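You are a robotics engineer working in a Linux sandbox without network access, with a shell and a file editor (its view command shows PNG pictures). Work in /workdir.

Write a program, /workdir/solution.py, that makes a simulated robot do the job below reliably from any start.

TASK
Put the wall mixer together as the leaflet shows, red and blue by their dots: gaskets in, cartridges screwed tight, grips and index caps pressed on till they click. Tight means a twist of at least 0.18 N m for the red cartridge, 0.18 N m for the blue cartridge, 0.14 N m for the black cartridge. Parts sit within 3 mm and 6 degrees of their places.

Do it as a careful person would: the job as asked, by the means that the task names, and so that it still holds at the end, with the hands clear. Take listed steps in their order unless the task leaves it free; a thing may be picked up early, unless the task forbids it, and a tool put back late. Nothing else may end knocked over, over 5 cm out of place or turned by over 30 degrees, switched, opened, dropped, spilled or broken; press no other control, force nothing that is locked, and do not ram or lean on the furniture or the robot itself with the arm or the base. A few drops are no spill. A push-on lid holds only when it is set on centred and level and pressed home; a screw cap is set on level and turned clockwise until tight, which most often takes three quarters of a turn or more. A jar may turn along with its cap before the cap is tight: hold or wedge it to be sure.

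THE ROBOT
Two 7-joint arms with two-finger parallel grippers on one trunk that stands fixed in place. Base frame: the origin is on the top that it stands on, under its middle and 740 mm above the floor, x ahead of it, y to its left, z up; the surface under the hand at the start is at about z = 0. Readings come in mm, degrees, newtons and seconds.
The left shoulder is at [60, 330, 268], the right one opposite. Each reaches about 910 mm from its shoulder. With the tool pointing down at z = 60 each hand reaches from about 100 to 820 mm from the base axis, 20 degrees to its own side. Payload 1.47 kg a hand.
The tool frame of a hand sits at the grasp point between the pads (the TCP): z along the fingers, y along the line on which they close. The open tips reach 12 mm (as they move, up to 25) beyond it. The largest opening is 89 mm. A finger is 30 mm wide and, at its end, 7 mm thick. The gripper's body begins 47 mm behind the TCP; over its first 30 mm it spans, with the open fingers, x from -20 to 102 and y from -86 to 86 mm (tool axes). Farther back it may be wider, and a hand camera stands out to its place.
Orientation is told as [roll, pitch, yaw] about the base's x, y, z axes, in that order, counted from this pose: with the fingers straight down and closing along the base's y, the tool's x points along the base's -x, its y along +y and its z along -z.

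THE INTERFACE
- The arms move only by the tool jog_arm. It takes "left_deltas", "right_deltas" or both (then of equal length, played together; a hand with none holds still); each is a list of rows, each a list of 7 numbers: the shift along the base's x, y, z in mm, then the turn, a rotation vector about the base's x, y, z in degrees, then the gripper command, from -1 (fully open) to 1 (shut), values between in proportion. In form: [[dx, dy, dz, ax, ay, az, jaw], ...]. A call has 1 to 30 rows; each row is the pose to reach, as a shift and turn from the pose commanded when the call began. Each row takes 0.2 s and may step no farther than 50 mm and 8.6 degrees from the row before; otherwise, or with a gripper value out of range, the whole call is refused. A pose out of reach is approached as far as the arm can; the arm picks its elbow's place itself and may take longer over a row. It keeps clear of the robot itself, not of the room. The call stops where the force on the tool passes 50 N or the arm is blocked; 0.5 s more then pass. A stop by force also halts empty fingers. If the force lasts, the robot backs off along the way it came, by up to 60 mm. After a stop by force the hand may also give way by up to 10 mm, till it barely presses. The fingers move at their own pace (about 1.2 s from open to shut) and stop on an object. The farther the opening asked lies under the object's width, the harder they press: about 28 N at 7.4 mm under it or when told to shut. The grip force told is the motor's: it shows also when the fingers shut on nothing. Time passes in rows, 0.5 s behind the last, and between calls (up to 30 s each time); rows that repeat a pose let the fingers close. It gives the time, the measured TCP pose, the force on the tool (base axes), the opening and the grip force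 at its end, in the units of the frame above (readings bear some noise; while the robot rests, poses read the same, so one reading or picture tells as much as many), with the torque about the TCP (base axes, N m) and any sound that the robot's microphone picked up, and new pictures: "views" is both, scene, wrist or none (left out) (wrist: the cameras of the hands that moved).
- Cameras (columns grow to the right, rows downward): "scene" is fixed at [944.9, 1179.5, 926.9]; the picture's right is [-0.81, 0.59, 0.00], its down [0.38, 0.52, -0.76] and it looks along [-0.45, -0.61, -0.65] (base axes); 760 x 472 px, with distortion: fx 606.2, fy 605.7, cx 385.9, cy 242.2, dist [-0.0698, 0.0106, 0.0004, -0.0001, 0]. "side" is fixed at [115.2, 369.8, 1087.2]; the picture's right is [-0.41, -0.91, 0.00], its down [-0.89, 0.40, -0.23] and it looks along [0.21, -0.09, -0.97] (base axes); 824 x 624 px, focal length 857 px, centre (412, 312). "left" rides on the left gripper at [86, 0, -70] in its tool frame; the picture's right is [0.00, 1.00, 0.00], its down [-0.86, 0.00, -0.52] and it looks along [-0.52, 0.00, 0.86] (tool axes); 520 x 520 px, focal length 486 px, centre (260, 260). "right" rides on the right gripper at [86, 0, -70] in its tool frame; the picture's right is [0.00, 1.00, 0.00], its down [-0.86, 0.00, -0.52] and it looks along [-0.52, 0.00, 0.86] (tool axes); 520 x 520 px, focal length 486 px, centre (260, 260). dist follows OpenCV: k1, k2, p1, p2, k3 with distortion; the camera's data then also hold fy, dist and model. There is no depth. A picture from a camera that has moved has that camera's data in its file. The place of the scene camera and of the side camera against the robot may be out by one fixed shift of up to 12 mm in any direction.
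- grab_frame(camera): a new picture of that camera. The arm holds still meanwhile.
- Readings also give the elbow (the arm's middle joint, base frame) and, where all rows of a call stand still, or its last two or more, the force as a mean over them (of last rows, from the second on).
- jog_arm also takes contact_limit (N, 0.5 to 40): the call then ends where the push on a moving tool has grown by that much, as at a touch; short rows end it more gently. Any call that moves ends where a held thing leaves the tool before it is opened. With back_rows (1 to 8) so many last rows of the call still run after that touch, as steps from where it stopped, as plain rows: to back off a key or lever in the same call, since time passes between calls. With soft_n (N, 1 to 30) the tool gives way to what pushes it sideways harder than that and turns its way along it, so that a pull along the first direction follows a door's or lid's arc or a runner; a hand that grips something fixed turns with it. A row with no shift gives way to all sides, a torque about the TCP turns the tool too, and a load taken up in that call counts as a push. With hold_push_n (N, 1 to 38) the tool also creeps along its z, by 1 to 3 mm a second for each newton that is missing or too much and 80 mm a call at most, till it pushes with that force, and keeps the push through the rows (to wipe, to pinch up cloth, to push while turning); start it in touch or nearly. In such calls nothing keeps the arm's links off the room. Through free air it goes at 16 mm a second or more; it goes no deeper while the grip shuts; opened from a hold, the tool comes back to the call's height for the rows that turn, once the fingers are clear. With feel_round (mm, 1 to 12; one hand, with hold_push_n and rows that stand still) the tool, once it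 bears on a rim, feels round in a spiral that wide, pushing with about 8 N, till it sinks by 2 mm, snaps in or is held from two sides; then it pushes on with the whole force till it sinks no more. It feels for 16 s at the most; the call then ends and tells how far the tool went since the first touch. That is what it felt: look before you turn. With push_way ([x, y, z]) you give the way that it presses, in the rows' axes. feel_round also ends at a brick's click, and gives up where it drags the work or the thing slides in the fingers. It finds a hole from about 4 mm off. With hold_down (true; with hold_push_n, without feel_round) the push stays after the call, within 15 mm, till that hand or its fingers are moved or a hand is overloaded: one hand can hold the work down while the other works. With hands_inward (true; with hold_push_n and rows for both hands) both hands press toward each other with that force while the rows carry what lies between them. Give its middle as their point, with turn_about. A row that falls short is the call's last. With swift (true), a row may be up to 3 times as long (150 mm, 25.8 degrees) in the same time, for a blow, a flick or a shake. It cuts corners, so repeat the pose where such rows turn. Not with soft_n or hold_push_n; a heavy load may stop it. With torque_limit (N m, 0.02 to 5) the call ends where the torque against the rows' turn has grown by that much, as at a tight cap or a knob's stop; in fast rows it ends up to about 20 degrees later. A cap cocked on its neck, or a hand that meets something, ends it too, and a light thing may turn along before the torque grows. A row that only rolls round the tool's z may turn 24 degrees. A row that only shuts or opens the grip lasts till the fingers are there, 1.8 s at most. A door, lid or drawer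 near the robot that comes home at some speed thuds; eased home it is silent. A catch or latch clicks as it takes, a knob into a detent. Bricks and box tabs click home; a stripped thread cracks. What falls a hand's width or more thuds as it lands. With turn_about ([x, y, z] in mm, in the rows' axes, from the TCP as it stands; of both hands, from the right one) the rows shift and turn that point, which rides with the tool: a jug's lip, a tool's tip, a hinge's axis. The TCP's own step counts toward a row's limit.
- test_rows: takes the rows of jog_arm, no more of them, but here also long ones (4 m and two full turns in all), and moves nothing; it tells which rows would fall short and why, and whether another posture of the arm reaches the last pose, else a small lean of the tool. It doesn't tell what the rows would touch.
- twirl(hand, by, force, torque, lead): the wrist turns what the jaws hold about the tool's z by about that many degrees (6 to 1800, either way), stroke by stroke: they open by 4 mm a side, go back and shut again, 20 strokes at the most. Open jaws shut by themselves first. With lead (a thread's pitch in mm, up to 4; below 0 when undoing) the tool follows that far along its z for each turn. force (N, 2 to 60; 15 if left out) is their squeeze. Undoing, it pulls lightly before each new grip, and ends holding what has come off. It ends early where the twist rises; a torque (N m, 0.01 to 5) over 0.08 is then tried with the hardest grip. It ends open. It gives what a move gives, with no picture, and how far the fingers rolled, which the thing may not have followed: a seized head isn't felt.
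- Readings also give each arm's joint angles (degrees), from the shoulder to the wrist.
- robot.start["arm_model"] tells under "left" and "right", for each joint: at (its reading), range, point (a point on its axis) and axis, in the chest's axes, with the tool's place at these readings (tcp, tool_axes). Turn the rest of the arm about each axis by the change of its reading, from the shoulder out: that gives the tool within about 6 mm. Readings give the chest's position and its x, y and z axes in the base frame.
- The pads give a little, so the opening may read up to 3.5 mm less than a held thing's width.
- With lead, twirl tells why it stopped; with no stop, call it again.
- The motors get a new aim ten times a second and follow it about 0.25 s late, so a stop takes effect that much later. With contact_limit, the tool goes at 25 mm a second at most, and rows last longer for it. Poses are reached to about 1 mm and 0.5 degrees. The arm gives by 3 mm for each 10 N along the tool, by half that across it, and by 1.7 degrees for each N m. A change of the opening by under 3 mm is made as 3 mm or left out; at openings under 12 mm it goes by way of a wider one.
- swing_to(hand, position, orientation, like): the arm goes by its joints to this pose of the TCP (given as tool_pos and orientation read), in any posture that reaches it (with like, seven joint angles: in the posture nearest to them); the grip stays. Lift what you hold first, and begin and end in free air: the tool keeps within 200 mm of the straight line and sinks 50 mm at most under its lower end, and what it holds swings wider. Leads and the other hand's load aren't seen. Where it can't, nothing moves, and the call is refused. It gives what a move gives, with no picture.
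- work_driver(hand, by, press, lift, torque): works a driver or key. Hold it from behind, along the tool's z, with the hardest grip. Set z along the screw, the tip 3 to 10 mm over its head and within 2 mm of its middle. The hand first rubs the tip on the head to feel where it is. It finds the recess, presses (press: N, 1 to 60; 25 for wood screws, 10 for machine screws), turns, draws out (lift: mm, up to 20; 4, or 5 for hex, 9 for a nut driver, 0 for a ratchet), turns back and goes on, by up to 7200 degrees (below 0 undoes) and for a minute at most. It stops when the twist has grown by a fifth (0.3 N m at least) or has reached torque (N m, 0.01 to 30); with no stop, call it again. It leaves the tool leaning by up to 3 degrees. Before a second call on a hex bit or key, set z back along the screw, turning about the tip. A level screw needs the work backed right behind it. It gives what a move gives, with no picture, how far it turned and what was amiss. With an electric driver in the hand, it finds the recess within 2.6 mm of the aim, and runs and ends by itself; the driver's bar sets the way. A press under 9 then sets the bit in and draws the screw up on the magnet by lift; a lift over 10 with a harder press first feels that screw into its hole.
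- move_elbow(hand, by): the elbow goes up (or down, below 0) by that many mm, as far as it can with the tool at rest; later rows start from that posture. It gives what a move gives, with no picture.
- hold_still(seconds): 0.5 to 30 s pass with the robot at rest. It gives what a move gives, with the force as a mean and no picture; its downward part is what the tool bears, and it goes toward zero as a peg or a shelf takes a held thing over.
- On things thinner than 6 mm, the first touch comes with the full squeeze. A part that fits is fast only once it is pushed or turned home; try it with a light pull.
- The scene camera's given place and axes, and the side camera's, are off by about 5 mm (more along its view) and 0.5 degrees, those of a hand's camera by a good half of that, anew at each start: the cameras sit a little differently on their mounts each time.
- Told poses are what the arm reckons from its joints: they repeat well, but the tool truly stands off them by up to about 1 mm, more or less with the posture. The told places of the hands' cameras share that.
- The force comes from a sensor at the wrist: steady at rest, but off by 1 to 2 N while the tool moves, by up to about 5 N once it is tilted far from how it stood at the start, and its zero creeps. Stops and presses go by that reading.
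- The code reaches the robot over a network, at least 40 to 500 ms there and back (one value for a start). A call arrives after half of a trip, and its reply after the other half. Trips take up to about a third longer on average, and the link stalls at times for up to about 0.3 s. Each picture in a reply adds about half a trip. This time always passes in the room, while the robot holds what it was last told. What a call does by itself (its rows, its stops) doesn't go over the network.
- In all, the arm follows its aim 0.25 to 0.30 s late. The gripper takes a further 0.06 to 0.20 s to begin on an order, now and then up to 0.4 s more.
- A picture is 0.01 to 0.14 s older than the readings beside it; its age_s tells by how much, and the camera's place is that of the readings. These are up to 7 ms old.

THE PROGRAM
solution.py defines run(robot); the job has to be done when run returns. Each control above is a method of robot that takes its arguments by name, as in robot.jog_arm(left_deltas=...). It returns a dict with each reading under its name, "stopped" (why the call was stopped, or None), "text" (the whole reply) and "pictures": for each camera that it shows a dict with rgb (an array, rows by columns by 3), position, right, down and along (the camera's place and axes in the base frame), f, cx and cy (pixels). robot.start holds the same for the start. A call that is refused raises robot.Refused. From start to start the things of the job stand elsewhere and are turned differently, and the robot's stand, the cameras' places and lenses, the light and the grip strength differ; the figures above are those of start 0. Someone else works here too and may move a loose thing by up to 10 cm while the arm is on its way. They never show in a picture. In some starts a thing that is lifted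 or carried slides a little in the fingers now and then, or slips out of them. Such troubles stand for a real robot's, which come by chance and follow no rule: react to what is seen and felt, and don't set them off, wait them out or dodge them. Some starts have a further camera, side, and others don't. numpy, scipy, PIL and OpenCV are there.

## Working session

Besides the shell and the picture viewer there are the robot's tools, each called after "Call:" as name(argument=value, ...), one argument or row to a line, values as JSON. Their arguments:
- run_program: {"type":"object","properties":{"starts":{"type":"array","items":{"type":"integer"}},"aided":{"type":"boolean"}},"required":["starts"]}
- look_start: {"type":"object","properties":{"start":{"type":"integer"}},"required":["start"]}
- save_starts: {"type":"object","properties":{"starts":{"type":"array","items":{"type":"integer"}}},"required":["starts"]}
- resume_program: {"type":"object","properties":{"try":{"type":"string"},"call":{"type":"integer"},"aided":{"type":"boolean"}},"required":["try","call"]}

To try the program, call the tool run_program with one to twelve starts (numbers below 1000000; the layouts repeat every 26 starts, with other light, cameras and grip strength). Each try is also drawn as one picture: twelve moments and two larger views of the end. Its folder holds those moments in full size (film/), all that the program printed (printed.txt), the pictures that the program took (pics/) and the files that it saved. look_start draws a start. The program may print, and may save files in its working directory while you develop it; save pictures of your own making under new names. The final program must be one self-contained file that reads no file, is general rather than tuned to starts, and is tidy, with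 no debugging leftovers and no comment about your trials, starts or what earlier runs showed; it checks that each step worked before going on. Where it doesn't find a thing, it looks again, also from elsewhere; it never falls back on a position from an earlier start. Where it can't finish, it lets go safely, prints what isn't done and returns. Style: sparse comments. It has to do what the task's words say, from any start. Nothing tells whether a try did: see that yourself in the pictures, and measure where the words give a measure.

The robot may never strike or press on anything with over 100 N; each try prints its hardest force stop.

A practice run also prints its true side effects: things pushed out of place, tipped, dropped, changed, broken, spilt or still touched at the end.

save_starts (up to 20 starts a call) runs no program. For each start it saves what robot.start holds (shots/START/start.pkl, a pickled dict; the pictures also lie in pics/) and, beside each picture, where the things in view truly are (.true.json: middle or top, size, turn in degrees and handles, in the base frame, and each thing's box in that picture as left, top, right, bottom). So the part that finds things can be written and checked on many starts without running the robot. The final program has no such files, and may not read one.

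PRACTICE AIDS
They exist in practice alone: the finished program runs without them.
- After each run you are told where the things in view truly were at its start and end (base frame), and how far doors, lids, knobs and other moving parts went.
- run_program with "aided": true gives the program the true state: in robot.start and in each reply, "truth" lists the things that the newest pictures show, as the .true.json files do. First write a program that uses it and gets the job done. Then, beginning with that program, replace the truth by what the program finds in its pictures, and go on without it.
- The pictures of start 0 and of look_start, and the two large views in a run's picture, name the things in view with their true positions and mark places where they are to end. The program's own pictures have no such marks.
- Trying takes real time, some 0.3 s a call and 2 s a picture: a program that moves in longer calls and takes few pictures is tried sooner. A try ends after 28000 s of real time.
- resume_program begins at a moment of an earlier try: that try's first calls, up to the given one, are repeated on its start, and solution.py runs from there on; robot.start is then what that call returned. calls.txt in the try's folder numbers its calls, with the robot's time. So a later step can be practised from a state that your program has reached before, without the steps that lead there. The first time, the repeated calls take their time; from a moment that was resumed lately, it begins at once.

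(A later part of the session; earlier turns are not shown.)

```bash
cd /workdir && cat src/i_handle.py
```

```text
# Taking and setting down

# Where a part is pinched: how far from its foot when it lies, how much farther when it stands,
# and how far the fingertips may then reach on without meeting anything on the seat.
PINCH = {"gasket": (2, 0, 4), "cartridge": (21, 2, 5.5), "sleeve": (16, 4, 11), "grip": (12, 3, 9),
         "diverter grip": (14, 4, 11), "cap": (4.75, 1.75, 4.5)}
# Heights and widths of a cartridge's neck, thread and stem, for when its hexagon is hemmed in.
SLIM_PLACES = [(34, 17.8), (7, 17.6), (47, 7.8)]
# What a part is taken for: the tool's leans and rolls against its axis, how far from upright it is
# then left, and the cost of the work that remains.
Purpose = collections.namedtuple("Purpose", "leans rolls tumble cost")
FIT = Purpose([0], [0], 0, 0)
STAND = Purpose(np.arange(-45, 76, 7.5), [0], 0, 60)
LAY = Purpose(np.r_[-135:-60:7.5, 82.5:151:7.5], [0], 90, 160)
FREE = Purpose([0], [-90, 90], 0, 180)
MOVE = Purpose(np.arange(157.5, 225, 7.5), [0], 180, 280)
Grasps = collections.namedtuple("Grasps", "P R cost tilt width opening")


def lowest(R, width):
    """Height of the lowest corner of the fingertips over the TCP."""
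    return (R[..., 2, :] @ grid([-15, 15], [-width / 2 - 12, width / 2 + 12], [tip(width)]).T).min(-1)


def awkward(tilt):
    return 25 * (tilt / np.where(tilt > 0, 55, 42)) ** 2


def first_lift(part):
    return 16 if part.form == "cartridge" else 8


def gripper_for(part, opening):
    return padded(hand_balls(opening), -1.6 * (part.form == "gasket"))


def pinch_places(part, purpose):
    """Heights over the foot and widths at which the part can be pinched for this purpose, the best first."""
    if purpose is FREE:
        return [(part.length / 2, part.length)]
    height, rise, _ = PINCH[part.form]
    return [(height + rise * part.axis[2], 2 * part.radius)] + SLIM_PLACES * (part.form == "cartridge" and purpose is not FIT)


def cheapest_first(sources):
    """Merges iterators over (cost, item), each given with its least cost and not asked before its turn."""
    queue = [(least, None, source) for least, source in sources if least < np.inf]
    while queue:
        queue.sort(key=lambda entry: entry[0])
        _, item, source = queue.pop(0)
        if item:
            yield item
        queue += [(*entry, source) for entry in itertools.islice(source, 1)]


def grasps(table, part, purpose, height, width):
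    """The best pinch for each attitude of the tool that serves the purpose, with the tilt to set the part down at."""
    def room_for(P, R, spare):
        shape = gripper_for(part, width + spare)
        centres = shape[:, :3] @ R.transpose(0, 2, 1) + P[:, None]
        own = (np.min([distance_to(solid, centres) for solid in part.solids()], 0) - shape[:, 3])[:, shape[:, 3] < 6].min(1)
        return np.where(own > 0.5, (table.rig.space.distance(centres, [part]) - shape[:, 3]).min(1), -1)

    spin, lean, roll = grid(np.arange(0, 360, 15), purpose.leans, purpose.rolls).T
    R = turn(Z, heading(part.axis)) @ turn(Y, np.degrees(np.arccos(part.axis[2]))) @ pointing(spin, lean) @ turn(X, roll)
    usable = (R[:, 2, 2] < -0.4) & (np.abs(R[:, 2, 1]) < 0.6) & (R[:, 2, 0] > -0.76)
    R, tilt = R[usable], (lean - purpose.tumble * np.sign(lean))[usable]
    pitch, bank = np.degrees(np.arcsin(R[:, 2, :2].T))
    if part.form == "cap" and purpose is LAY:
        tilt = np.clip(lean[usable], -45, 60)

    offset, deepest = height - part.length / 2, PINCH[part.form][2] if purpose is FIT else 11
    least, depths = (0.5, [1.4, 4]) if part.form == "gasket" else (1.5, [3, 4.5, 7, 11])
    shift, depth = grid([-11, -6, 0, 6, 11], np.minimum(depths, deepest)).T
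    pinch = np.c_[shift, 0 * shift, tip(width) - depth]
    P = part.centre + offset * part.axis - pinch @ R.transpose(0, 2, 1)

    final = pointing(0, tilt)
    axis = (final @ (part.axis @ R)[..., None])[..., 0]
    fall = least + final[:, 2] @ pinch.T - (part.depth_below(axis) + offset * axis[:, 2] + lowest(final, width))[:, None]
    i, j = np.nonzero((P[..., 2] + lowest(R, width)[:, None] >= table.level(part.centre) + least)
                      & (fall < (16 if part.length < 12 else 1)))
    room = np.full(P.shape[:2], -1.0)
    room[i, j] = room_for(P[i, j], R[i], 6)
    cost = (1.5 * np.abs(shift) - np.interp(depth, [0, 7, 11], [0, 21, 23]) + 2 * np.maximum(fall, 0)
            + np.interp(room, [0, 2, 8], [35, 15, 0], left=np.inf))
    best = np.arange(len(R)), cost.argmin(1)
    spare = 6 + sum(2 * (room_for(P[best], R, more) > np.minimum(room[best], more / 2 - 1.5) - 0.3) for more in (8, 10, 12, 14))

    way_out = part.centre + first_lift(part) * Z - R[:, None, :, 2] * [[15], [30], [45]]
    cost = (cost[best] + purpose.cost + awkward(pitch) + 0.8 * awkward(tilt) + np.abs(bank) + 3 * np.maximum(10 - spare, 0)
            + 3 * np.maximum(part.radius - table.rig.space.distance(way_out, [part]).min(1), 0)
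            + sum(40 * np.exp(-(norm(rotvec(R @ other.T)) / 40) ** 2) for other in part.missed if len(R)))
    return Grasps(P[best], R, cost, tilt, np.full(len(R), width), width + spare)


class Handler:
    """Picks parts up, holds them and sets them down."""

    def __init__(self, table):
        self.table, self.rig, self.eyes = table, table.rig, table.eyes
        self.hand, self.fitters = table.hands[0], table.hands
        self.part = self.centre = self.axis = self.tilt = None

    def put_downs(self, hand, part, centre, axis, tilt, width):
        """Stances 50 mm over free spots for a part held at this centre and axis in the tool frame."""
        rig, spots, final = self.rig, self.table.free_spots(part, hand, self.fitters[0]), pointing(0, tilt)
        rank, yaw = grid(np.arange(len(spots)), np.arange(0, 360, 30)).T
        R = pointing(yaw, tilt)
        P = spots[rank.astype(int)] + part.depth_below(final @ axis) * Z - R @ centre
        P[:, 2] = np.maximum(P[:, 2], 1 - lowest(final, width))
        inward = unit((rig.arms[self.fitters[0]].shoulder - P) * [1, 1, 0])
        cost = 4 * rank + 0.1 * np.abs(wrap(yaw + 90 - heading(rig.aim[hand][1][:, 1]))) - 50 * (R @ axis * inward).sum(1)
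        return rig.postures(hand, P + 50 * Z, R, cost, hand_balls(width + 14), [part], [P, P - 60 * R[:, :, 2]], 24)

    def stances_for(self, hand, part, purpose, options):
        P, back, lift, settable = options.P, options.R[:, :, 2], first_lift(part), {}
        for stance in self.rig.postures(hand, P - 70 * back, options.R, options.cost, gripper_for(part, options.width[0] + 6),
                                        [part], [P - 20 * back, P, P + lift * Z - (60 - lift) * back], 30):
            grasp = Grasps(*(values[stance.index] for values in options))
            if grasp.tilt not in settable:
                settable[grasp.tilt] = purpose is FIT or any(self.put_downs(
                    hand, part, (part.centre - grasp.P) @ grasp.R, part.axis @ grasp.R, grasp.tilt, grasp.width))
            if settable[grasp.tilt]:
                yield stance.cost, (purpose, stance, grasp)

    def plans(self, part):
        """Ways to take the part, the best first: the purpose, the stance to look from and the grasp."""
        sources = []
        for purpose in (STAND, LAY, FREE, MOVE) + (FIT,) * part.upright():
            for rank, place in enumerate(pinch_places(part, purpose)):
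                options = grasps(self.table, part, purpose, *place)
                for hand in self.fitters if purpose is FIT else HANDS:
                    cost = options.cost + 70 * (hand != self.fitters[0]) + 40 * (rank > 0)
                    cost = cost + 80 * (part.form == "gasket" and purpose is not FIT)
                    sources.append((cost.min(initial=np.inf), self.stances_for(hand, part, purpose, options._replace(cost=cost))))
        return cheapest_first(sources)

    def approach(self, part):
        """Brings a hand near the part and looks again; gives the purpose and the grasp if the part is still there."""
        for purpose, stance, grasp in itertools.islice(self.plans(part), 20):
            self.table.calibrate(stance.hand)
            self.hand = stance.hand
            if self.rig.go_first([stance]):
                break
        else:
            raise Lost(f"no hand can get at the {part.name}")
        self.rig.jaws(self.hand, grasp.opening)
        centre, axis = part.centre, part.axis
        if not self.table.confirm(part, self.eyes.snap(self.hand)) or norm(part.centre - centre) > 5:
            if part.trust != EXAMINED:
                part.trust = GUESSED
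                return None, None
        R = Rotation.from_rotvec(np.cross(axis, part.axis)).as_matrix()
        return purpose, grasp._replace(P=part.centre + R @ (grasp.P - centre), R=R @ grasp.R)

    def take(self, part, grasp):
        rig, hand, ahead = self.rig, self.hand, grasp.R[:, 2]
        part.trust = GUESSED
        part.missed.append(grasp.R)
        flush = grasp.P[2] + lowest(grasp.R, grasp.width) < self.table.level(part.centre) + 1
        touched = (rig.jog(hand, grasp.P - 45 * ahead, grasp.R, step=5, contact_limit=6)
                   or rig.jog(hand, grasp.P - 4 * flush * ahead, step=4, contact_limit=5)
                   or flush and rig.jog(hand, grasp.P + 5 * ahead, step=0.7, contact_limit=3))
        if norm(rig.pose(hand)[0] - grasp.P - 1.5 * flush * ahead) > 3:
            raise Failed(f"the fingers did not get down to the {part.name}")
        if touched:
            rig.jog(hand, rig.aim[hand][0] - (tip(grasp.width) - tip(grasp.opening) + 0.5) * ahead)
        if part.form == "gasket" and grasp.width > part.length:
            self.pinch_lightly(grasp.width)
        else:
            rig.jaws(hand, grasp.width - 14)
            if not -7 - (part.form == "cartridge") < rig.width(hand) - grasp.width < 3:
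                rig.jaws(hand, grasp.opening)
                raise Failed(f"the fingers missed the {part.name}")
        p, R = rig.pose(hand)
        self.part, self.centre, self.axis, self.tilt = part, (part.centre - p) @ R * [1, 0, 1], part.axis @ R, grasp.tilt
        rig.load[hand] = beads(*(self.centre + np.outer([-1, 1], self.axis) * max(part.length / 2 - part.radius, 4)), part.radius, 3)
        del rig.space.solids[part]
        p = grasp.P + first_lift(part) * Z
        if rig.jog(hand, p, step=4, contact_limit=15) or rig.jog(hand, p - (60 - first_lift(part)) * ahead, step=5, contact_limit=15):
            self.let_go()
            part.trust = GUESSED
            raise Failed(f"the {part.name} is caught on something")
        self.check_hold()
        part.missed.pop()

    def pinch_lightly(self, width):
        """Feels for the opening that just holds a gasket; it does not stay in a firm grip."""
        rig, hand, asked = self.rig, self.hand, width + 0.1
        for _ in range(15):
            rig.jaws(hand, asked)
            if 0.35 < rig.squeeze(hand) < 1.6:
                return
            asked += 0.2 if rig.squeeze(hand) > 1 else -0.2
            rig.jaws(hand, width + 5)
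        raise Failed("the fingers missed the gasket")

    def check_hold(self):
        """Makes sure that the part is still held: by the grip's force, or by a picture where that is too light to tell."""
        rig, part = self.rig, self.part
        if rig.squeeze(self.hand) > 5 and rig.width(self.hand) > 2:
            return
        p, R = rig.pose(self.hand)
        fitted = part.form == "gasket" and part.fit([self.eyes.snap(self.hand).without()],
                                                    lambda x: (p + R @ (self.centre + x), R @ self.axis), np.array([3, 0.5, 2]))
        if not fitted or fitted.score < 0.5:
            raise Slipped()
        self.centre = (fitted.centre - p) @ R * [1, 0, 1]

    def let_go(self):
        rig, hand = self.rig, self.hand
        p, R = rig.pose(hand)
        self.table.put(self.part, p + R @ self.centre, R @ self.axis)
        rig.load[hand], self.part = np.zeros((0, 4)), None
        rig.jaws(hand, rig.width(hand) + 14)

    def back_off(self, by=60):
        p, R = self.rig.aim[self.hand]
        return self.rig.jog(self.hand, p - by * R[:, 2], step=5, contact_limit=15)

    def set_down(self):
        rig, table, hand, part = self.rig, self.table, self.hand, self.part
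        stance = rig.carry_to(self.put_downs(hand, part, self.centre, self.axis, self.tilt, rig.width(hand)))
        if not stance:
            raise Lost(f"there is no free spot in reach for the {part.name}")
        spot = stance.p + stance.R @ self.centre
        if rig.jog(hand, stance.p - 42 * Z, step=4, contact_limit=5) and rig.pose(hand)[0][2] > stance.p[2] - 40:
            table.bare &= norm(table.mixer.at(SPOTS) - at_height(spot, 0)) > 70
            raise Failed("something stands on the spot that seemed free")
        if rig.pose(hand)[0][2] < stance.p[2] - 41:
            rig.jog(hand, stance.p - 58 * Z, step=1, contact_limit=3)
        self.let_go()
        axis = Z if part.upright() else part.axis
        table.put(part, at_height(part.centre, part.depth_below(axis)), axis)
        part.missed.clear()
        self.back_off()
```

```bash
cd /workdir && cat src/j_job.py; cat dev/hook.py; cat dev/show
```

```text
# Assembly

STEPS = [(form, colour) for form, colours in (
    ("gasket", ("red", "blue")), ("cartridge", SEAT_X), ("sleeve", SEAT_X), ("grip", ("red",)),
    ("diverter grip", ("black",)), ("grip", ("blue",)), ("cap", ("red", "blue"))) for colour in colours]
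# Height of each part's foot where it meets what is on the seat, below which it may be let go, and where it is home.
LEVELS = {"gasket": (99, 102, 96), "cartridge": (99, 94, 85.5), "sleeve": (138, 91.5, 88), "grip": (138, 131.5, 126.5),
          "diverter grip": (137, 130.5, 125.5), "cap": (157, 153.7, 150)}
PRESSED = ("grip", "diverter grip", "cap")
HOVER = 20


class Assembly(Handler):
    """Fits the parts to the mixer."""

    def choose(self, form, colour):
        loose = [p for p in self.table.parts if p.form == form and p.colour in ("", colour) and not p.fitted]
        if form == "grip":
            return max(loose, key=lambda p: p.redness * (1 if colour == "red" else -1))
        return min(loose, key=lambda p: p.centre is None)

    def seat(self, colour, z, hand=None):
        return self.table.mixer_for.get(hand or self.hand, self.table.mixer).seat(colour, z)

    def seat_stances(self, hand, part, colour, centre=None):
        """Stances over the seat for a part held upright at this centre in the tool frame."""
        (entry, _, home), (height, rise, deepest) = LEVELS[part.form], PINCH[part.form]
        if centre is None:
            centre = (tip(2 * part.radius) + height + rise - deepest - part.length / 2) * Z
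        R = pointing(np.arange(0, 360, 15))
        P = self.seat(colour, part.length / 2, hand) - R @ centre
        skip = ["mixer", part] + [p for p in self.table.parts if p.fitted == colour]
        shape = padded(hand_balls(2 * part.radius + 14), 4)
        return self.rig.postures(hand, P + (entry + HOVER) * Z, R, np.zeros(len(R)), shape, skip, [P + home * Z])

    def install(self, form, colour):
        table, trouble = self.table, None
        self.fitters = [hand for hand in table.hands if any(self.seat_stances(hand, self.choose(form, colour), colour))]
        if not self.fitters:
            raise Lost("no hand reaches the seat")
        for _ in range(20):
            part, self.rig.clicks = self.choose(form, colour), 0
            print("STEP", form, colour, _)
            try:
                placed, trouble = self.recover(part, colour, trouble) if trouble else self.bring(part, colour), None
                if placed:
                    self.fasten(part, colour)
                    part.fitted = colour
                    table.put(part, table.mixer.seat(colour, LEVELS[form][2] + part.length / 2))
                    return
            except Failed as failure:
                print(f"{form}, {colour} seat: {failure}; trying again")
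                trouble = failure
        raise Lost("too many tries have failed")

    def bring(self, part, colour):
        """Takes the part a stage nearer to its seat; tells whether it is now on it."""
        if part.trust < (SEEN if part.upright() else EXAMINED):
            self.table.seek(part)
        purpose, grasp = self.approach(part)
        if not grasp or self.choose(part.form, colour) is not part:
            return False
        self.take(part, grasp)
        if purpose is FIT:
            self.place(part, colour)
        else:
            self.set_down()
        return purpose is FIT

    def place(self, part, colour):
        def foot():
            p, R = rig.pose(hand)
            return (p + R @ self.centre)[2] - part.length / 2

        rig, hand, (entry, rest, home) = self.rig, self.hand, LEVELS[part.form]
        stance = rig.carry_to(self.seat_stances(hand, part, colour, self.centre))
        if not stance:
            raise Failed("there is no way to the seat")
        self.check_hold()
        p = self.seat(colour, part.length / 2) - stance.R @ self.centre
        if not rig.jog(hand, p + (entry + 5) * Z, step=3, contact_limit=4):
            rig.jog(hand, p + (home - 3) * Z, step=0.7 if part.form == "gasket" else 1.5, contact_limit=3)
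        print("   FOOT %.1f" % foot())
        for radius in (3, 6):
            if part.form != "gasket" and (foot() > rest or (part.form in PRESSED and radius == 3)):
                rig.jog(hand, rows=4, hold_push_n=16, feel_round=radius)
                print("   FOOT %.1f" % foot())
        if foot() > rest and not rig.clicks:
            raise Failed(f"the {part.name} does not go onto its seat")
        self.let_go()

    def fasten(self, part, colour):
        """Screws or presses the part home, with the open hand over it, and checks that it is there."""
        rig, hand, top = self.rig, self.hand, LEVELS[part.form][2] + part.length
        part.trust = GUESSED
        if part.form == "gasket":
            self.back_off(70)
            if not self.shows_on_seat(part, colour, self.eyes.snap(hand)):
                raise Failed("the gasket does not show on its seat")
            return
        if part.form == "cartridge":
            self.tighten(colour)
        opening = 28 if part.form == "sleeve" else 0
        over = self.seat(colour, top + tip(opening))
        rig.jog(hand, at_height(rig.aim[hand][0], over[2] + 20), step=10)
        rig.jaws(hand, opening)
        rig.jog(hand, over + 16 * Z)
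        rig.jog(hand, over - 5 * Z, step=1.5, contact_limit=3)
        print("   TOP %.1f" % (rig.pose(hand)[0][2] - over[2]))
        if part.form in PRESSED and rig.pose(hand)[0][2] > over[2] - 3:
            self.press()
            print("   TOP %.1f" % (rig.pose(hand)[0][2] - over[2]))
        proud = rig.pose(hand)[0][2] - over[2]
        rig.jog(hand, over + 60 * Z, step=15)
        if abs(proud) > 3 or (part.form in PRESSED and not rig.clicks):
            raise Failed(f"the {part.name} is not home")

    def tighten(self, colour):
        rig, hand = self.rig, self.hand
        rig.jog(hand, self.seat(colour, 108 + tip(26)), step=4, contact_limit=5)
        for _ in range(4):
            reply = rig.call("twirl", hand=hand, by=1800, force=15, torque=0.35, lead=1.8)
            rig.aim[hand], rig.opening[hand] = rig.pose(hand), rig.width(hand)
            if "torque asked for" in (reply["stopped"] or ""):
                return
        raise Failed("the cartridge does not come tight")

    def press(self):
        rig, hand = self.rig, self.hand
        for _ in range(3):
            rig.jog(hand, rows=12, hold_push_n=38)
            if rig.clicks:
                return
            rig.jog(hand, rig.pose(hand)[0] + 5 * Z)
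            rig.jog(hand, rig.aim[hand][0] - 25 * Z, step=1, contact_limit=40)

    def shows_on_seat(self, part, colour, picture, heights=(0,)):
        view = picture.without((), True)
        home = self.seat(colour, LEVELS[part.form][2] + part.length / 2)
        first = max((part.match(view, home + height * Z, [Z], 2) for height in heights), key=lambda s: s.score)
        fitted = part.fit_freely([view], first)
        print("   SEATED %.2f %.2f" % (first.score, fitted.score), (fitted.centre - home).round(1))
        return first.score > (0.45 if part.form in ("gasket", "cap") else 0.3) and fitted.score > 0.6

    def recover(self, part, colour, trouble):
        """Frees the hand after a failure; tells whether the part has slipped right onto its seat."""
        rig, table = self.rig, self.table
        if self.part and isinstance(trouble, Slipped):
            self.let_go()
            fall = part.centre - np.arange(0, part.centre[2], 2)[:, None] * Z
            landed = np.minimum(rig.space.distance(fall, [part]), fall[:, 2]) < min(part.radius, part.length / 2) + 2
            table.put(part, fall[landed.argmax()], Z, GUESSED)
            if norm((part.centre - self.seat(colour, 0))[:2]) < 20 and rig.go_first(self.seat_stances(self.hand, part, colour), [part]):
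                entry, _, home = LEVELS[part.form]
                rig.jaws(self.hand, 2 * part.radius + 14)
                self.back_off(30)
                return self.shows_on_seat(part, colour, self.eyes.snap(self.hand), np.arange(0, min(entry - home, 12), 2))
        caught = self.back_off(40)
        if self.part and caught:
            self.let_go()
            self.back_off()
        elif self.part:
            self.set_down()
        return False

    def withdraw(self):
        """Lowers anything still held onto what lies below, and takes both hands out of the way."""
        rig = self.rig
        with contextlib.suppress(Failed):
            if self.part:
                rig.jog(self.hand, at_height(rig.aim[self.hand][0], 0), step=4, contact_limit=4)
                self.let_go()
                self.back_off()
        for hand in HANDS:
            with contextlib.suppress(Failed):
                rig.park(hand)


def run(robot):
    parts = [Part(form, colour if form in ("cartridge", "diverter grip", "cap") else "") for form, colour in STEPS]
    table, left = Table(Rig(robot), parts), list(STEPS)
    assembly = Assembly(table)
    try:
        table.explore()
        while left:
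            assembly.install(*left[0])
            left.pop(0)
    except (Failed, Lost) as reason:
        print(f"Stopped: {reason}. Not done: " + ", ".join(f"{form} on the {colour} seat" for form, colour in left))
    assembly.withdraw()


import pickle,time,sys,traceback
LOG={'n':0,'last':[],'sum':[]}
_picture_of=picture_of
def picture_of(rig,camera,data,mount=np.zeros(6)):
    d={k:v for k,v in data.items() if k!='rgb'}
    f=sys._getframe(1);names=[];held=None
    while f:
        names.append(f.f_code.co_name);me=f.f_locals.get('self')
        if isinstance(me,Handler) and me.part: held=(me.part.form,me.part.colour,me.centre,me.axis)
        if isinstance(me,Table): LOG['table']=me
        f=f.f_back
    tag=[n for n in names if n not in('snap','look','<listcomp>')][0];m=LOG['table'].mixer
    pickle.dump({'pic':d,'png':cv2.imencode('.png',data['rgb'][...,::-1])[1],'camera':camera,'mount':mount,'tag':tag,'truth':LOG['last'],'held':held,'mixer':m and (*m.p[:2],m.yaw),'step':LOG.get('step'),'state':{k:v for k,v in rig.now.items() if k not in('pictures','truth','text')}},open(f"x_{LOG['n']:03d}.pkl",'wb'))
    info=''
    if held and LOG['last']:
        p,R=rig.pose(camera);c=p+R@held[2];t=min(LOG['last'],key=lambda t:norm(c-t['centre']))
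        info=f"true {t['name']} off {((t['centre']-c)@R).round(1)} tilt {t['tilt']}"
    if tag=='fasten' and LOG['last']:
        col=LOG['step'].split()[-2];c=m.seat(col,0)
        info=' '.join(f"{t['name']} {(t['centre']-c).round(1)} t{t['tilt']};" for t in LOG['last'] if norm((t['centre']-c)[:2])<30)
    print('   pic',LOG['n'],tag,info);LOG['n']+=1
    return _picture_of(rig,camera,data,mount)
_put=Table.put
def put(self,part,centre,axis=Z,trust=SEEN):
    old=part.centre;_put(self,part,centre,axis,trust);info=''
    if LOG['last'] and sys._getframe(1).f_code.co_name in('confirm','examine'):
        t=min(LOG['last'],key=lambda t:norm(centre-t['centre']));info=f"true {t['name']} off {(t['centre']-centre).round(1)} tilt {t['tilt']}"
    print('   put',sys._getframe(1).f_code.co_name,part.name,centre.round(1),axis.round(2),'new' if old is None else 'moved %.1f'%norm(centre-old),info)
Table.put=put
_approach=Handler.approach
def approach(self,part):
    t=time.process_time();purpose,g=_approach(self,part)
    if g: print('   PLAN',self.hand,{id(FIT):'fit',id(STAND):'stand',id(LAY):'lay',id(FREE):'free',id(MOVE):'move'}[id(purpose)],'pitch,bank',np.degrees(np.arcsin(g.R[2,:2])).round(),'tilt',g.tilt,'held',((part.centre-g.P)@g.R).round(1),'spare %.0f cost %.0f red %.0f cpu %.1f'%(g.opening-g.width,g.cost,part.redness,time.process_time()-t))
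    else: print('unconfirmed',part.name)
    return purpose,g
Handler.approach=approach
class Spy:
    def __init__(s,r): s.r=r;s.start=r.start;s.Refused=r.Refused;LOG['last']=r.start.get('truth',[])
    def __getattr__(s,name):
        f=getattr(s.r,name)
        def g(**k):
            LOG['calls']=LOG.get('calls',0)+1
            try: r=f(**k)
            except s.Refused as e: LOG['calls']-=1;print('   !! REFUSED',name,str(e)[:200],{a:np.round(b).tolist() for a,b in k.items() if a in('position','like')});raise
            if name=='grab_frame': LOG['last']=r.get('truth',[]);return r
            h=k.get('hand') or ('left' if 'left_deltas' in k else 'right')
            extra=[l[:200].replace('stopped: the force on the tool changed by as much as was asked','TOUCH').split('; the commanded')[0] for l in r['text'].split('\n') if not l.startswith(('left_','right_','chest','time_s','stops so far','head pan')) and 'joints allow' not in l]
            o={a:b for a,b in k.items() if a not in('hand','position','orientation','like') and 'deltas' not in a}
            dq=f" dq {np.abs(np.array(k['like'])-r[h+'_joint angles']).max():.0f}" if 'like' in k else ''
            LOG['t']=r['time_s']
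            print(f"   #{LOG['calls']} {r['time_s']:.0f} {name[:5]} {h[0]}",r[h+'_tool_pos'],np.round(r[h+'_orientation']).astype(int).tolist(),*(('q',np.round(r[h+'_joint angles']).astype(int).tolist(),dq) if name!='jog_arm' else ()),'F',r[h+'_ft_force'],'w',r[h+'_grip_width'],r[h+'_gripper_force'],o or '',extra or '')
            return r
        return g
_print=print
def print(*a,**k):
    t=' '.join(map(str,a))
    if t.startswith('STEP'): LOG['step']=t[5:]
    elif not t.startswith(' '): LOG['sum'].append(f"[{LOG.get('step')} #{LOG.get('calls',0)}] {t.strip().split(' seat: ')[-1].replace('; trying again','')[:70]}")
    _print(*a,**k)
_run=run
def run(robot):
    try: _run(Spy(robot))
    except Exception: _print(traceback.format_exc());LOG['sum'].append('EXC '+traceback.format_exc()[-200:])
    _print(' '*2500);_print('SUMMARY t=%.0f cpu=%.0f'%(LOG.get('t',0),time.process_time()),' | '.join(LOG['sum'])[:1100])
#!/bin/bash
# show RUN 'from' 'to'
awk "/$2/{f=1} f&&/$3/{exit} f" /workdir/runs/$1/printed.txt | sed 's/, /,/g; s/^ *//; s/jog_a/j/; s/{.contact_limit.: \([0-9]*\)}/c\1/' | grep -v "^pic" | cut -c1-${4:-260}
```

```bash
cd /workdir && cat src/h_table.py src/g_look.py src/f_things.py
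```

```text
ROUND = np.array([[-330, -130], [-330, 110], [-110, 170], [110, 170], [310, 110], [310, -130], [100, -150], [-100, -150]])
SEARCH = sorted(grid(np.arange(-625, 626, 250), [-330, -110, 110, 380]), key=norm)
SPOTS = grid(np.arange(-450, 451, 30), np.arange(-300, 241, 30), [0])


class Table:
    """What is known of the things on the table."""

    def __init__(self, rig, parts):
        self.rig, self.eyes, self.parts = rig, Eyes(rig), parts
        self.hands, self.mixer_for, self.bare = HANDS, {}, 0
        self.mixer = self.block = None

    def explore(self):
        """Finds the mixer and the leaflet from high above, then calibrates the camera and finds the parts."""
        rig = self.rig
        scene = picture_of(rig, "scene", rig.now["pictures"]["scene"]).without()
        rim, middle = scene.table_points(), scene.on_level(scene.middle, 0)
        rig.fence_in(rim)
        for hand in HANDS:
            rig.jog(hand, at_height(rig.aim[hand][0], 420))
        rig.space.floor = 280
        self.share_out(middle, [middle + 350 * Z])
        for point in middle + np.vstack([30 * X, -170 * ring(6), 340 * ring(8)]):
            picture = self.eyes.look(self.hands[:1], point, 520, 31)
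            self.mixer = picture and find_mixer(picture.without())
            if self.mixer:
                break
        else:
            raise Failed("the mixer is nowhere to be seen")
        rig.fence_in(rim, self.mixer)
        rig.space.solids["mixer"] = self.mixer.solids()
        self.share_out(self.mixer.p, self.mixer.at(grid([-450, -225, 0, 225, 450], [-200, 100], [350])))
        pictures = []
        for scale in (1, 0.6, 1.3):
            pictures += self.sweep(scale * ROUND)
            leaflet = find_leaflet(self.cleared(pictures), self.mixer)
            if leaflet:
                break
        else:
            raise Failed("the leaflet's stand is not found, so the arms cannot keep clear of it")
        rig.space.solids["leaflet"], rig.space.floor = leaflet_solids(leaflet), 70
        self.calibrate(self.hands[0])
        self.take_stock([picture.remount(self.eyes.mount[self.hands[0]]) for picture in pictures])
        known = np.array([self.mixer.p] + [part.centre for part in self.parts if part.centre is not None])
        spots = np.vstack([picture.spots(BLACK, 70, 24, 0.25) for picture in self.cleared(pictures)])
        rig.space.solids["clutter"] = [cylinder(at_height(p, 0), Z, 65, 50, 8) for p in spots if norm(known - p).min() > 130]
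        rig.space.floor = 0
        for part in self.parts:
            if part.centre is None:
                with contextlib.suppress(Lost):
                    self.seek(part)

    def share_out(self, work, busy):
        """Makes the arm nearer to the work the main one and finds both a place to rest."""
        rig = self.rig
        self.hands = sorted(HANDS, key=lambda hand: norm(rig.arms[hand].shoulder - work))
        rig.rest.clear()
        for hand in reversed(self.hands):
            rig.choose_rest(hand, np.vstack([busy, rig.arms[opposite(hand)].shoulder + 200 * Z]))

    def sweep(self, spots):
        pictures = [self.eyes.look(self.hands[:1], self.mixer.at([x, y, 0]), 520, 31) for x, y in spots]
        return [picture for picture in pictures if picture]

    def calibrate(self, hand):
        """Finds how this hand's camera sits, and where the mixer stands as this arm reckons."""
        if hand in self.mixer_for:
            return
        pictures = []
        for offset in (0, 45):
            for x, distance, yaw in ((-95, 210, 0), (-95, 210, 90), (0, 330, 90), (95, 210, 90), (95, 210, 180), (0, 330, 270)):
                picture = self.eyes.look([hand], self.mixer.at([x, -20, PLATE_TOP]), distance + 2 * offset, 0,
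                                         self.mixer.yaw + yaw + offset, ["mixer"])
                pictures += [picture] if picture else []
            mount, mixer, marks = calibrate(pictures, self.mixer, 1 if self.mixer_for else 50)
            if marks >= 8:
                break
        if not self.mixer_for:
            if marks < 8:
                raise Failed("too few of the plate's marks show to calibrate the camera")
            self.mixer, self.rig.space.solids["mixer"] = mixer, mixer.solids()
        self.eyes.mount[hand], self.mixer_for[hand] = mount, mixer

    def cleared(self, pictures, showing=None):
        """The pictures without the known things, save those to be left showing: else the block and the loose parts."""
        showing = showing or ["block", "clutter"] + [part for part in self.parts if not part.fitted]
        return [picture.without(self.rig.space.but(showing)) for picture in pictures]

    def singled_out(self, picture, part, also=(), point=None):
        """The picture without the things that may hide the part or be mistaken for it, save those right under the point."""
        under = [p for p in self.parts if p.fitted and point is not None and norm((p.centre - point)[:2]) < 25]
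        solids = self.rig.space.but([part, *under, "mixer", "block", "leaflet", "clutter", "feet"])
        body = self.mixer.solids()[1:] if point is None or point[2] < 70 else []
        dots = [cylinder(dot, Z, 10, 0, 0) for dot in self.mixer.at(DOTS) if part.form == "cap"]
        return picture.without([*solids, *body, *dots, *also], cluttered=True)

    def place_block(self, pictures):
        block = find_block(self.cleared(pictures))
        if block and (not self.block or norm(block.p - self.block.p) > 25):
            self.block, self.rig.space.solids["block"] = block, block_solids(block)

    def take_stock(self, pictures):
        self.place_block(pictures)
        pictures, seen = self.cleared(pictures), []
        around = self.mixer.at(SPOTS)[:, None] + np.vstack([20 * ring(4), 55 * ring(10)])
        self.bare = np.max([picture.read(picture.table(), around) for picture in pictures], 0).mean(1) > 0.9
        kinds = {part.name: part for part in self.parts}
        claims = [(sighting, name) for name, part in kinds.items() for sighting in part.sightings(pictures, self.block)]
        for sighting, name in sorted(claims, key=lambda claim: -claim[0].score):
            part = next((p for p in self.parts if p.name == name and p not in seen), None)
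            if part and sighting.score > 0.2 and all(norm(sighting.centre - p.centre) > p.radius + 8 for p in seen):
                self.put(part, sighting.centre, sighting.axis)
                self.read_band(part, pictures)
                seen.append(part)

    def read_band(self, part, pictures):
        """Notes which of the two banded grips is the red one."""
        redness = sum(part.band_redness(picture) for picture in pictures)
        for grip in (p for p in self.parts if p.form == part.form == "grip" and abs(redness) > 2):
            grip.redness = redness if grip is part else -redness

    def put(self, part, centre, axis=Z, trust=SEEN):
        part.centre, part.axis, part.trust = centre, axis, trust
        self.rig.space.solids[part] = part.solids()

    def level(self, point):
        """Height of what a part rests on at this point."""
        if self.block and self.block.covers(point, [90, 54]):
            return 21.0 if (point - self.block.p) @ self.block.R[:, 1] > 4 else 6.0
        return PLATE_TOP * self.mixer.covers(point, [139, 62.5])

    def strays(self, picture, part):
        """Places where something unknown looks like this part in any pose, the likeliest first."""
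        rim = [box(self.mixer.at([139 * x, 62.5 * y, 7.5]), self.mixer.R, [278 * y * y, 125 * x * x, 15], 0) for x, y, _ in ring(4)]
        (bare,), view = self.cleared([picture], [part]), self.singled_out(picture, part, rim if part.form == "sleeve" else ())
        tries = [(spot, TUMBLED, 14, 0) for surface in (None, part.surface) for spot in part.spots(bare, surface)[:5]]
        tiles = [*self.mixer.at(grid([-120, -60, 0, 60, 120], [-38, 38], [0]))]
        tiles += [*self.block.at(grid([-60, 0, 60], [-28, 28], [0]))] if self.block else []
        tries += [(at_height(tile, self.level(tile) + 10), RESTING, 32, self.level(tile)) for tile in tiles
                  if np.abs(view.project(tile) - view.middle).max() < 270]
        found = sorted((part.match(view, *attempt) for attempt in tries), key=lambda s: -s.score)
        return [s.centre for s in found if s.score > 0.24][:4]

    def confirm(self, part, picture):
        """Tells whether a close picture shows the part in its place, and refines that place if the view is steep enough."""
        level, reach = part.centre[2] - part.depth_below(part.axis), 3 if part.trust == EXAMINED else 8
        for view, least in ((*self.cleared([picture], [part, "block"]), 0.5), (self.singled_out(picture, part, (), part.centre), 0.2)):
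            first = part.match(view, part.centre, [part.axis], reach, level)
            fitted = part.fit_resting([view], first, level)
            if first.score * fitted.score > least and norm(fitted.centre - part.centre) < 1.5 * reach:
                if unit(picture.p - part.centre)[2] > 0.57:
                    self.put(part, fitted.centre, fitted.axis, part.trust)
                self.read_band(part, [view])
                return True
        return False

    def examine(self, part, point):
        """Looks closely from several sides, and tells whether the part is at this point."""
        def views(point, yaws, tilt):
            hands = sorted(self.hands, key=lambda hand: norm(self.rig.arms[hand].shoulder - point) > 750)
            self.calibrate(hands[0])
            pictures = [self.eyes.look(hands[:1], point, 200, tilt, yaw, [part, "block"]) for yaw in yaws]
            return [view for view in (self.singled_out(p, part, (), point) for p in pictures if p) if part.shows(view, point)]

        pictures = views(point, self.mixer.yaw + np.array([90, 210, 330]), 0)
        sighting = pictures and part.make_out(pictures, point)
        print("   EXAMINE", part.name, point.round(), sighting)
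        if not pictures or sighting.score < 0.22:
            return False
        if part.form in BORES and abs(sighting.axis[2]) < 0.8:
            pictures += views(sighting.centre, heading(sighting.axis) + np.array([0, 180]), -15)
        sighting = sighting._replace(axis=part.right_end_up(pictures, sighting.centre, sighting.axis))
        self.put(part, *part.settle(pictures, sighting, self.level(sighting.centre))[1:], EXAMINED)
        self.read_band(part, pictures)
        return True

    def seek(self, part):
        """Finds out how a part lies: looks where it is thought to be, then round that place, then all over the table."""
        near, tried = part.centre, []
        if near is not None and self.examine(part, near):
            return
        self.rig.space.solids.pop(part, None)
        looks = [(at_height(near, 10), 380, 15, yaw) for yaw in (None, 0, 120, 240)] if near is not None else []
        looks += [(self.mixer.at([x, 0, 0]), 330, 0, self.mixer.yaw + yaw) for x in (-90, 90) for yaw in (90, 270)]
        looks += [(self.mixer.at([x, y, 0]), 460, 20, self.mixer.yaw + 90) for x, y in SEARCH]
        for point, distance, tilt, yaw in looks:
            picture = self.eyes.look(self.hands, point, distance, tilt, yaw, ["mixer", "block"])
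            if picture and self.level(point) not in (0, PLATE_TOP):
                self.place_block([picture])
            for spot in self.strays(picture, part) if picture else ():
                if all(norm(spot - other) > 15 for other in tried):
                    tried.append(spot)
                    if self.examine(part, spot):
                        return
        raise Lost(f"the {part.name} is nowhere to be seen")

    def free_spots(self, part, hand, fitter):
        """Bare places on the table where the hand can leave a part for the fitter to take from above, the handiest first."""
        space, spots = self.rig.space, self.mixer.at(SPOTS)
        stretch = [np.abs(norm((spots - self.rig.arms[h].shoulder)[:, :2]) - 440) for h in (hand, fitter)]
        room = np.minimum(space.gaps(spots + 90 * Z, 0, [part]), space.distance(spots + 5 * Z, [part]))
        cost = (norm(spots - self.mixer.p) + norm(spots - part.centre)) / 30 + sum(stretch) / 20 - np.minimum(room, 100) / 2
        chosen = []
        for i in np.argsort(cost + 100 * (stretch[1] > 200)):
            if room[i] > 45 and self.bare[i] and stretch[0][i] < 260 and all(norm(spots[i] - p) > 80 for p in chosen):
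                chosen.append(spots[i])
        return np.array(chosen[:8]).reshape(-1, 3)

# Looking round

class Eyes:
    """Aims the hand cameras and keeps what is known of their mounts."""

    def __init__(self, rig):
        self.rig, self.mount = rig, {hand: np.zeros(6) for hand in HANDS}
        p, R = rig.pose(HANDS[0])
        place, axes = Picture(rig.now["pictures"][HANDS[0]]).told
        self.place, self.along = (place - p) @ R, axes[:, 2] @ R

    def snap(self, camera):
        data = self.rig.robot.grab_frame(camera=camera)["pictures"][camera]
        return picture_of(self.rig, camera, data, self.mount.get(camera, np.zeros(6)))

    def in_sight(self, stance, point, skip):
        line = np.linspace(point, stance.p + stance.R @ self.place, 14)[2:-4]
        (centres,), radii, link = self.rig.arms[stance.hand].balls(stance.q[None], BODY_BALLS)
        columns = [np.c_[b[:, :3] + arm.shoulder, b[:, 3]] for arm in self.rig.arms.values() for b in LINK_BALLS[:2]]
        balls = np.vstack([np.c_[centres, radii][link < 6], *columns])
        return (ball_gap(line[None], np.full(len(line), 15), balls[None, :, :3], balls[:, 3])[0] > 0
                and self.rig.space.distance(line, skip).min() > 0)

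    def look(self, hands, point, distance, tilt=0, yaw=None, skip=()):
        """Takes a picture of the point from about this distance, tilt and side."""
        rig = self.rig
        options = grid(np.arange(0, 360, 20), [-30, -15, 0, 15, 31, 45, 60], distance * np.array([1, 1.3]))
        R = pointing(options[:, 0], options[:, 1])
        P = point - R @ self.place - R @ self.along * options[:, 2:]
        cost = 0.5 * np.abs(options[:, 1] - tilt) + 40 * (options[:, 2] / distance - 1)
        if yaw is not None:
            cost = cost + 0.5 * np.abs(wrap(options[:, 0] - yaw))
        for hand in hands:
            stances = (s for s in rig.postures(hand, P, R, cost, padded(rig.shape(hand), 12)) if self.in_sight(s, point, skip))
            if rig.go_first(stances):
                return self.snap(hand)
        return None



# The leaflet and the block

SLOPE = turn(X, 60.5)
HOLES, PEGS = grid([-60, 0, 60], [29], [6]), grid([-35, 35], [-26], [18])


def border(half_x, half_y):
    along = np.linspace(-0.9, 0.9, 8)
    return np.vstack([grid(half_x * along, [-half_y, half_y], [0]), grid([-half_x, half_x], half_y * along, [0])])


def fit_flat(pictures, surface, pattern, guesses, steps):
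    """Places a thing so that the surface shows at the inner points of pattern(step) and not at the outer ones."""
    poses = guesses
    for step in steps:
        inner, outer = [points @ turn(Z, poses[:, 2]).transpose(0, 2, 1) + (poses * [1, 1, 0])[:, None] for points in pattern(step)]
        scores = sum(picture.read(picture.classes[..., surface], inner, 0.4).mean(1) - 0.4
                     - picture.read(picture.classes[..., surface], outer).mean(1) for picture in pictures)
        best = poses[np.argmax(scores)]
        poses = best + grid(*[np.linspace(-1, 1, 7)] * 3) * step * [1, 1, 70 / norm(pattern(0)[1][:, :2]).max()]
    return Place(*best) if scores.max() > 0.12 else None


def find_leaflet(pictures, mixer):
    def pattern(step):
        inner = np.vstack([border(210 - step, 152 - step), border(120, 90)])
        return [points @ SLOPE.T + [0, -21, 132] for points in (inner, border(210 + step, 152 + step))]

    around = grid(np.arange(-240, 241, 30), np.arange(150, 421, 30), np.arange(-40, 41, 8))
    guesses = np.c_[mixer.at(around)[:, :2], mixer.yaw + around[:, 2]]
    return fit_flat(pictures, BRIGHT, pattern, guesses, (30, 15, 6, 3))


def leaflet_solids(place):
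    return [box(place.at([0, -21, 132]), place.R @ SLOPE, [420, 304, 6], 12),
            box(place.at([0, 45, 90]), place.R, [420, 100, 180], 12), box(place.p, place.R, [420, 193, 8], 4)]


def find_block(pictures):
    def pattern(step):
        holes = (HOLES + 15 * Z)[:, None]
        inner = [border(89 - step, 24 - step) + [0, 29, 21], border(89 - step, 22 - step) + [0, -31, 6],
                 *(holes + (10 + step) * ring(10))]
        outer = [border(93 + step, 57 + step) + 10 * Z, *(holes + max(10 - step, 2) * ring(10))]
        return np.vstack(inner), np.vstack(outer)

    spots = np.vstack([picture.spots(WOOD, 110, 15, 0.12)[:2] for picture in pictures]) * [1, 1, 0]
    guesses = (spots[:, None] + grid(*[np.arange(-48, 49, 12)] * 2, np.arange(0, 360, 10))).reshape(-1, 3)
    return fit_flat(pictures, WOOD, pattern, guesses, (8, 6, 3, 1.5, 1.5)) if len(spots) else None


def block_solids(place):
    return [box(place.at([0, 0, 3]), place.R, [180, 108, 6], 1.5), box(place.at([0, 29, 10.5]), place.R, [180, 50, 21], 1.5),
            *(cylinder(place.at(peg * [1, 1, 0]), Z, 14, 22, 1) for peg in PEGS)]
```

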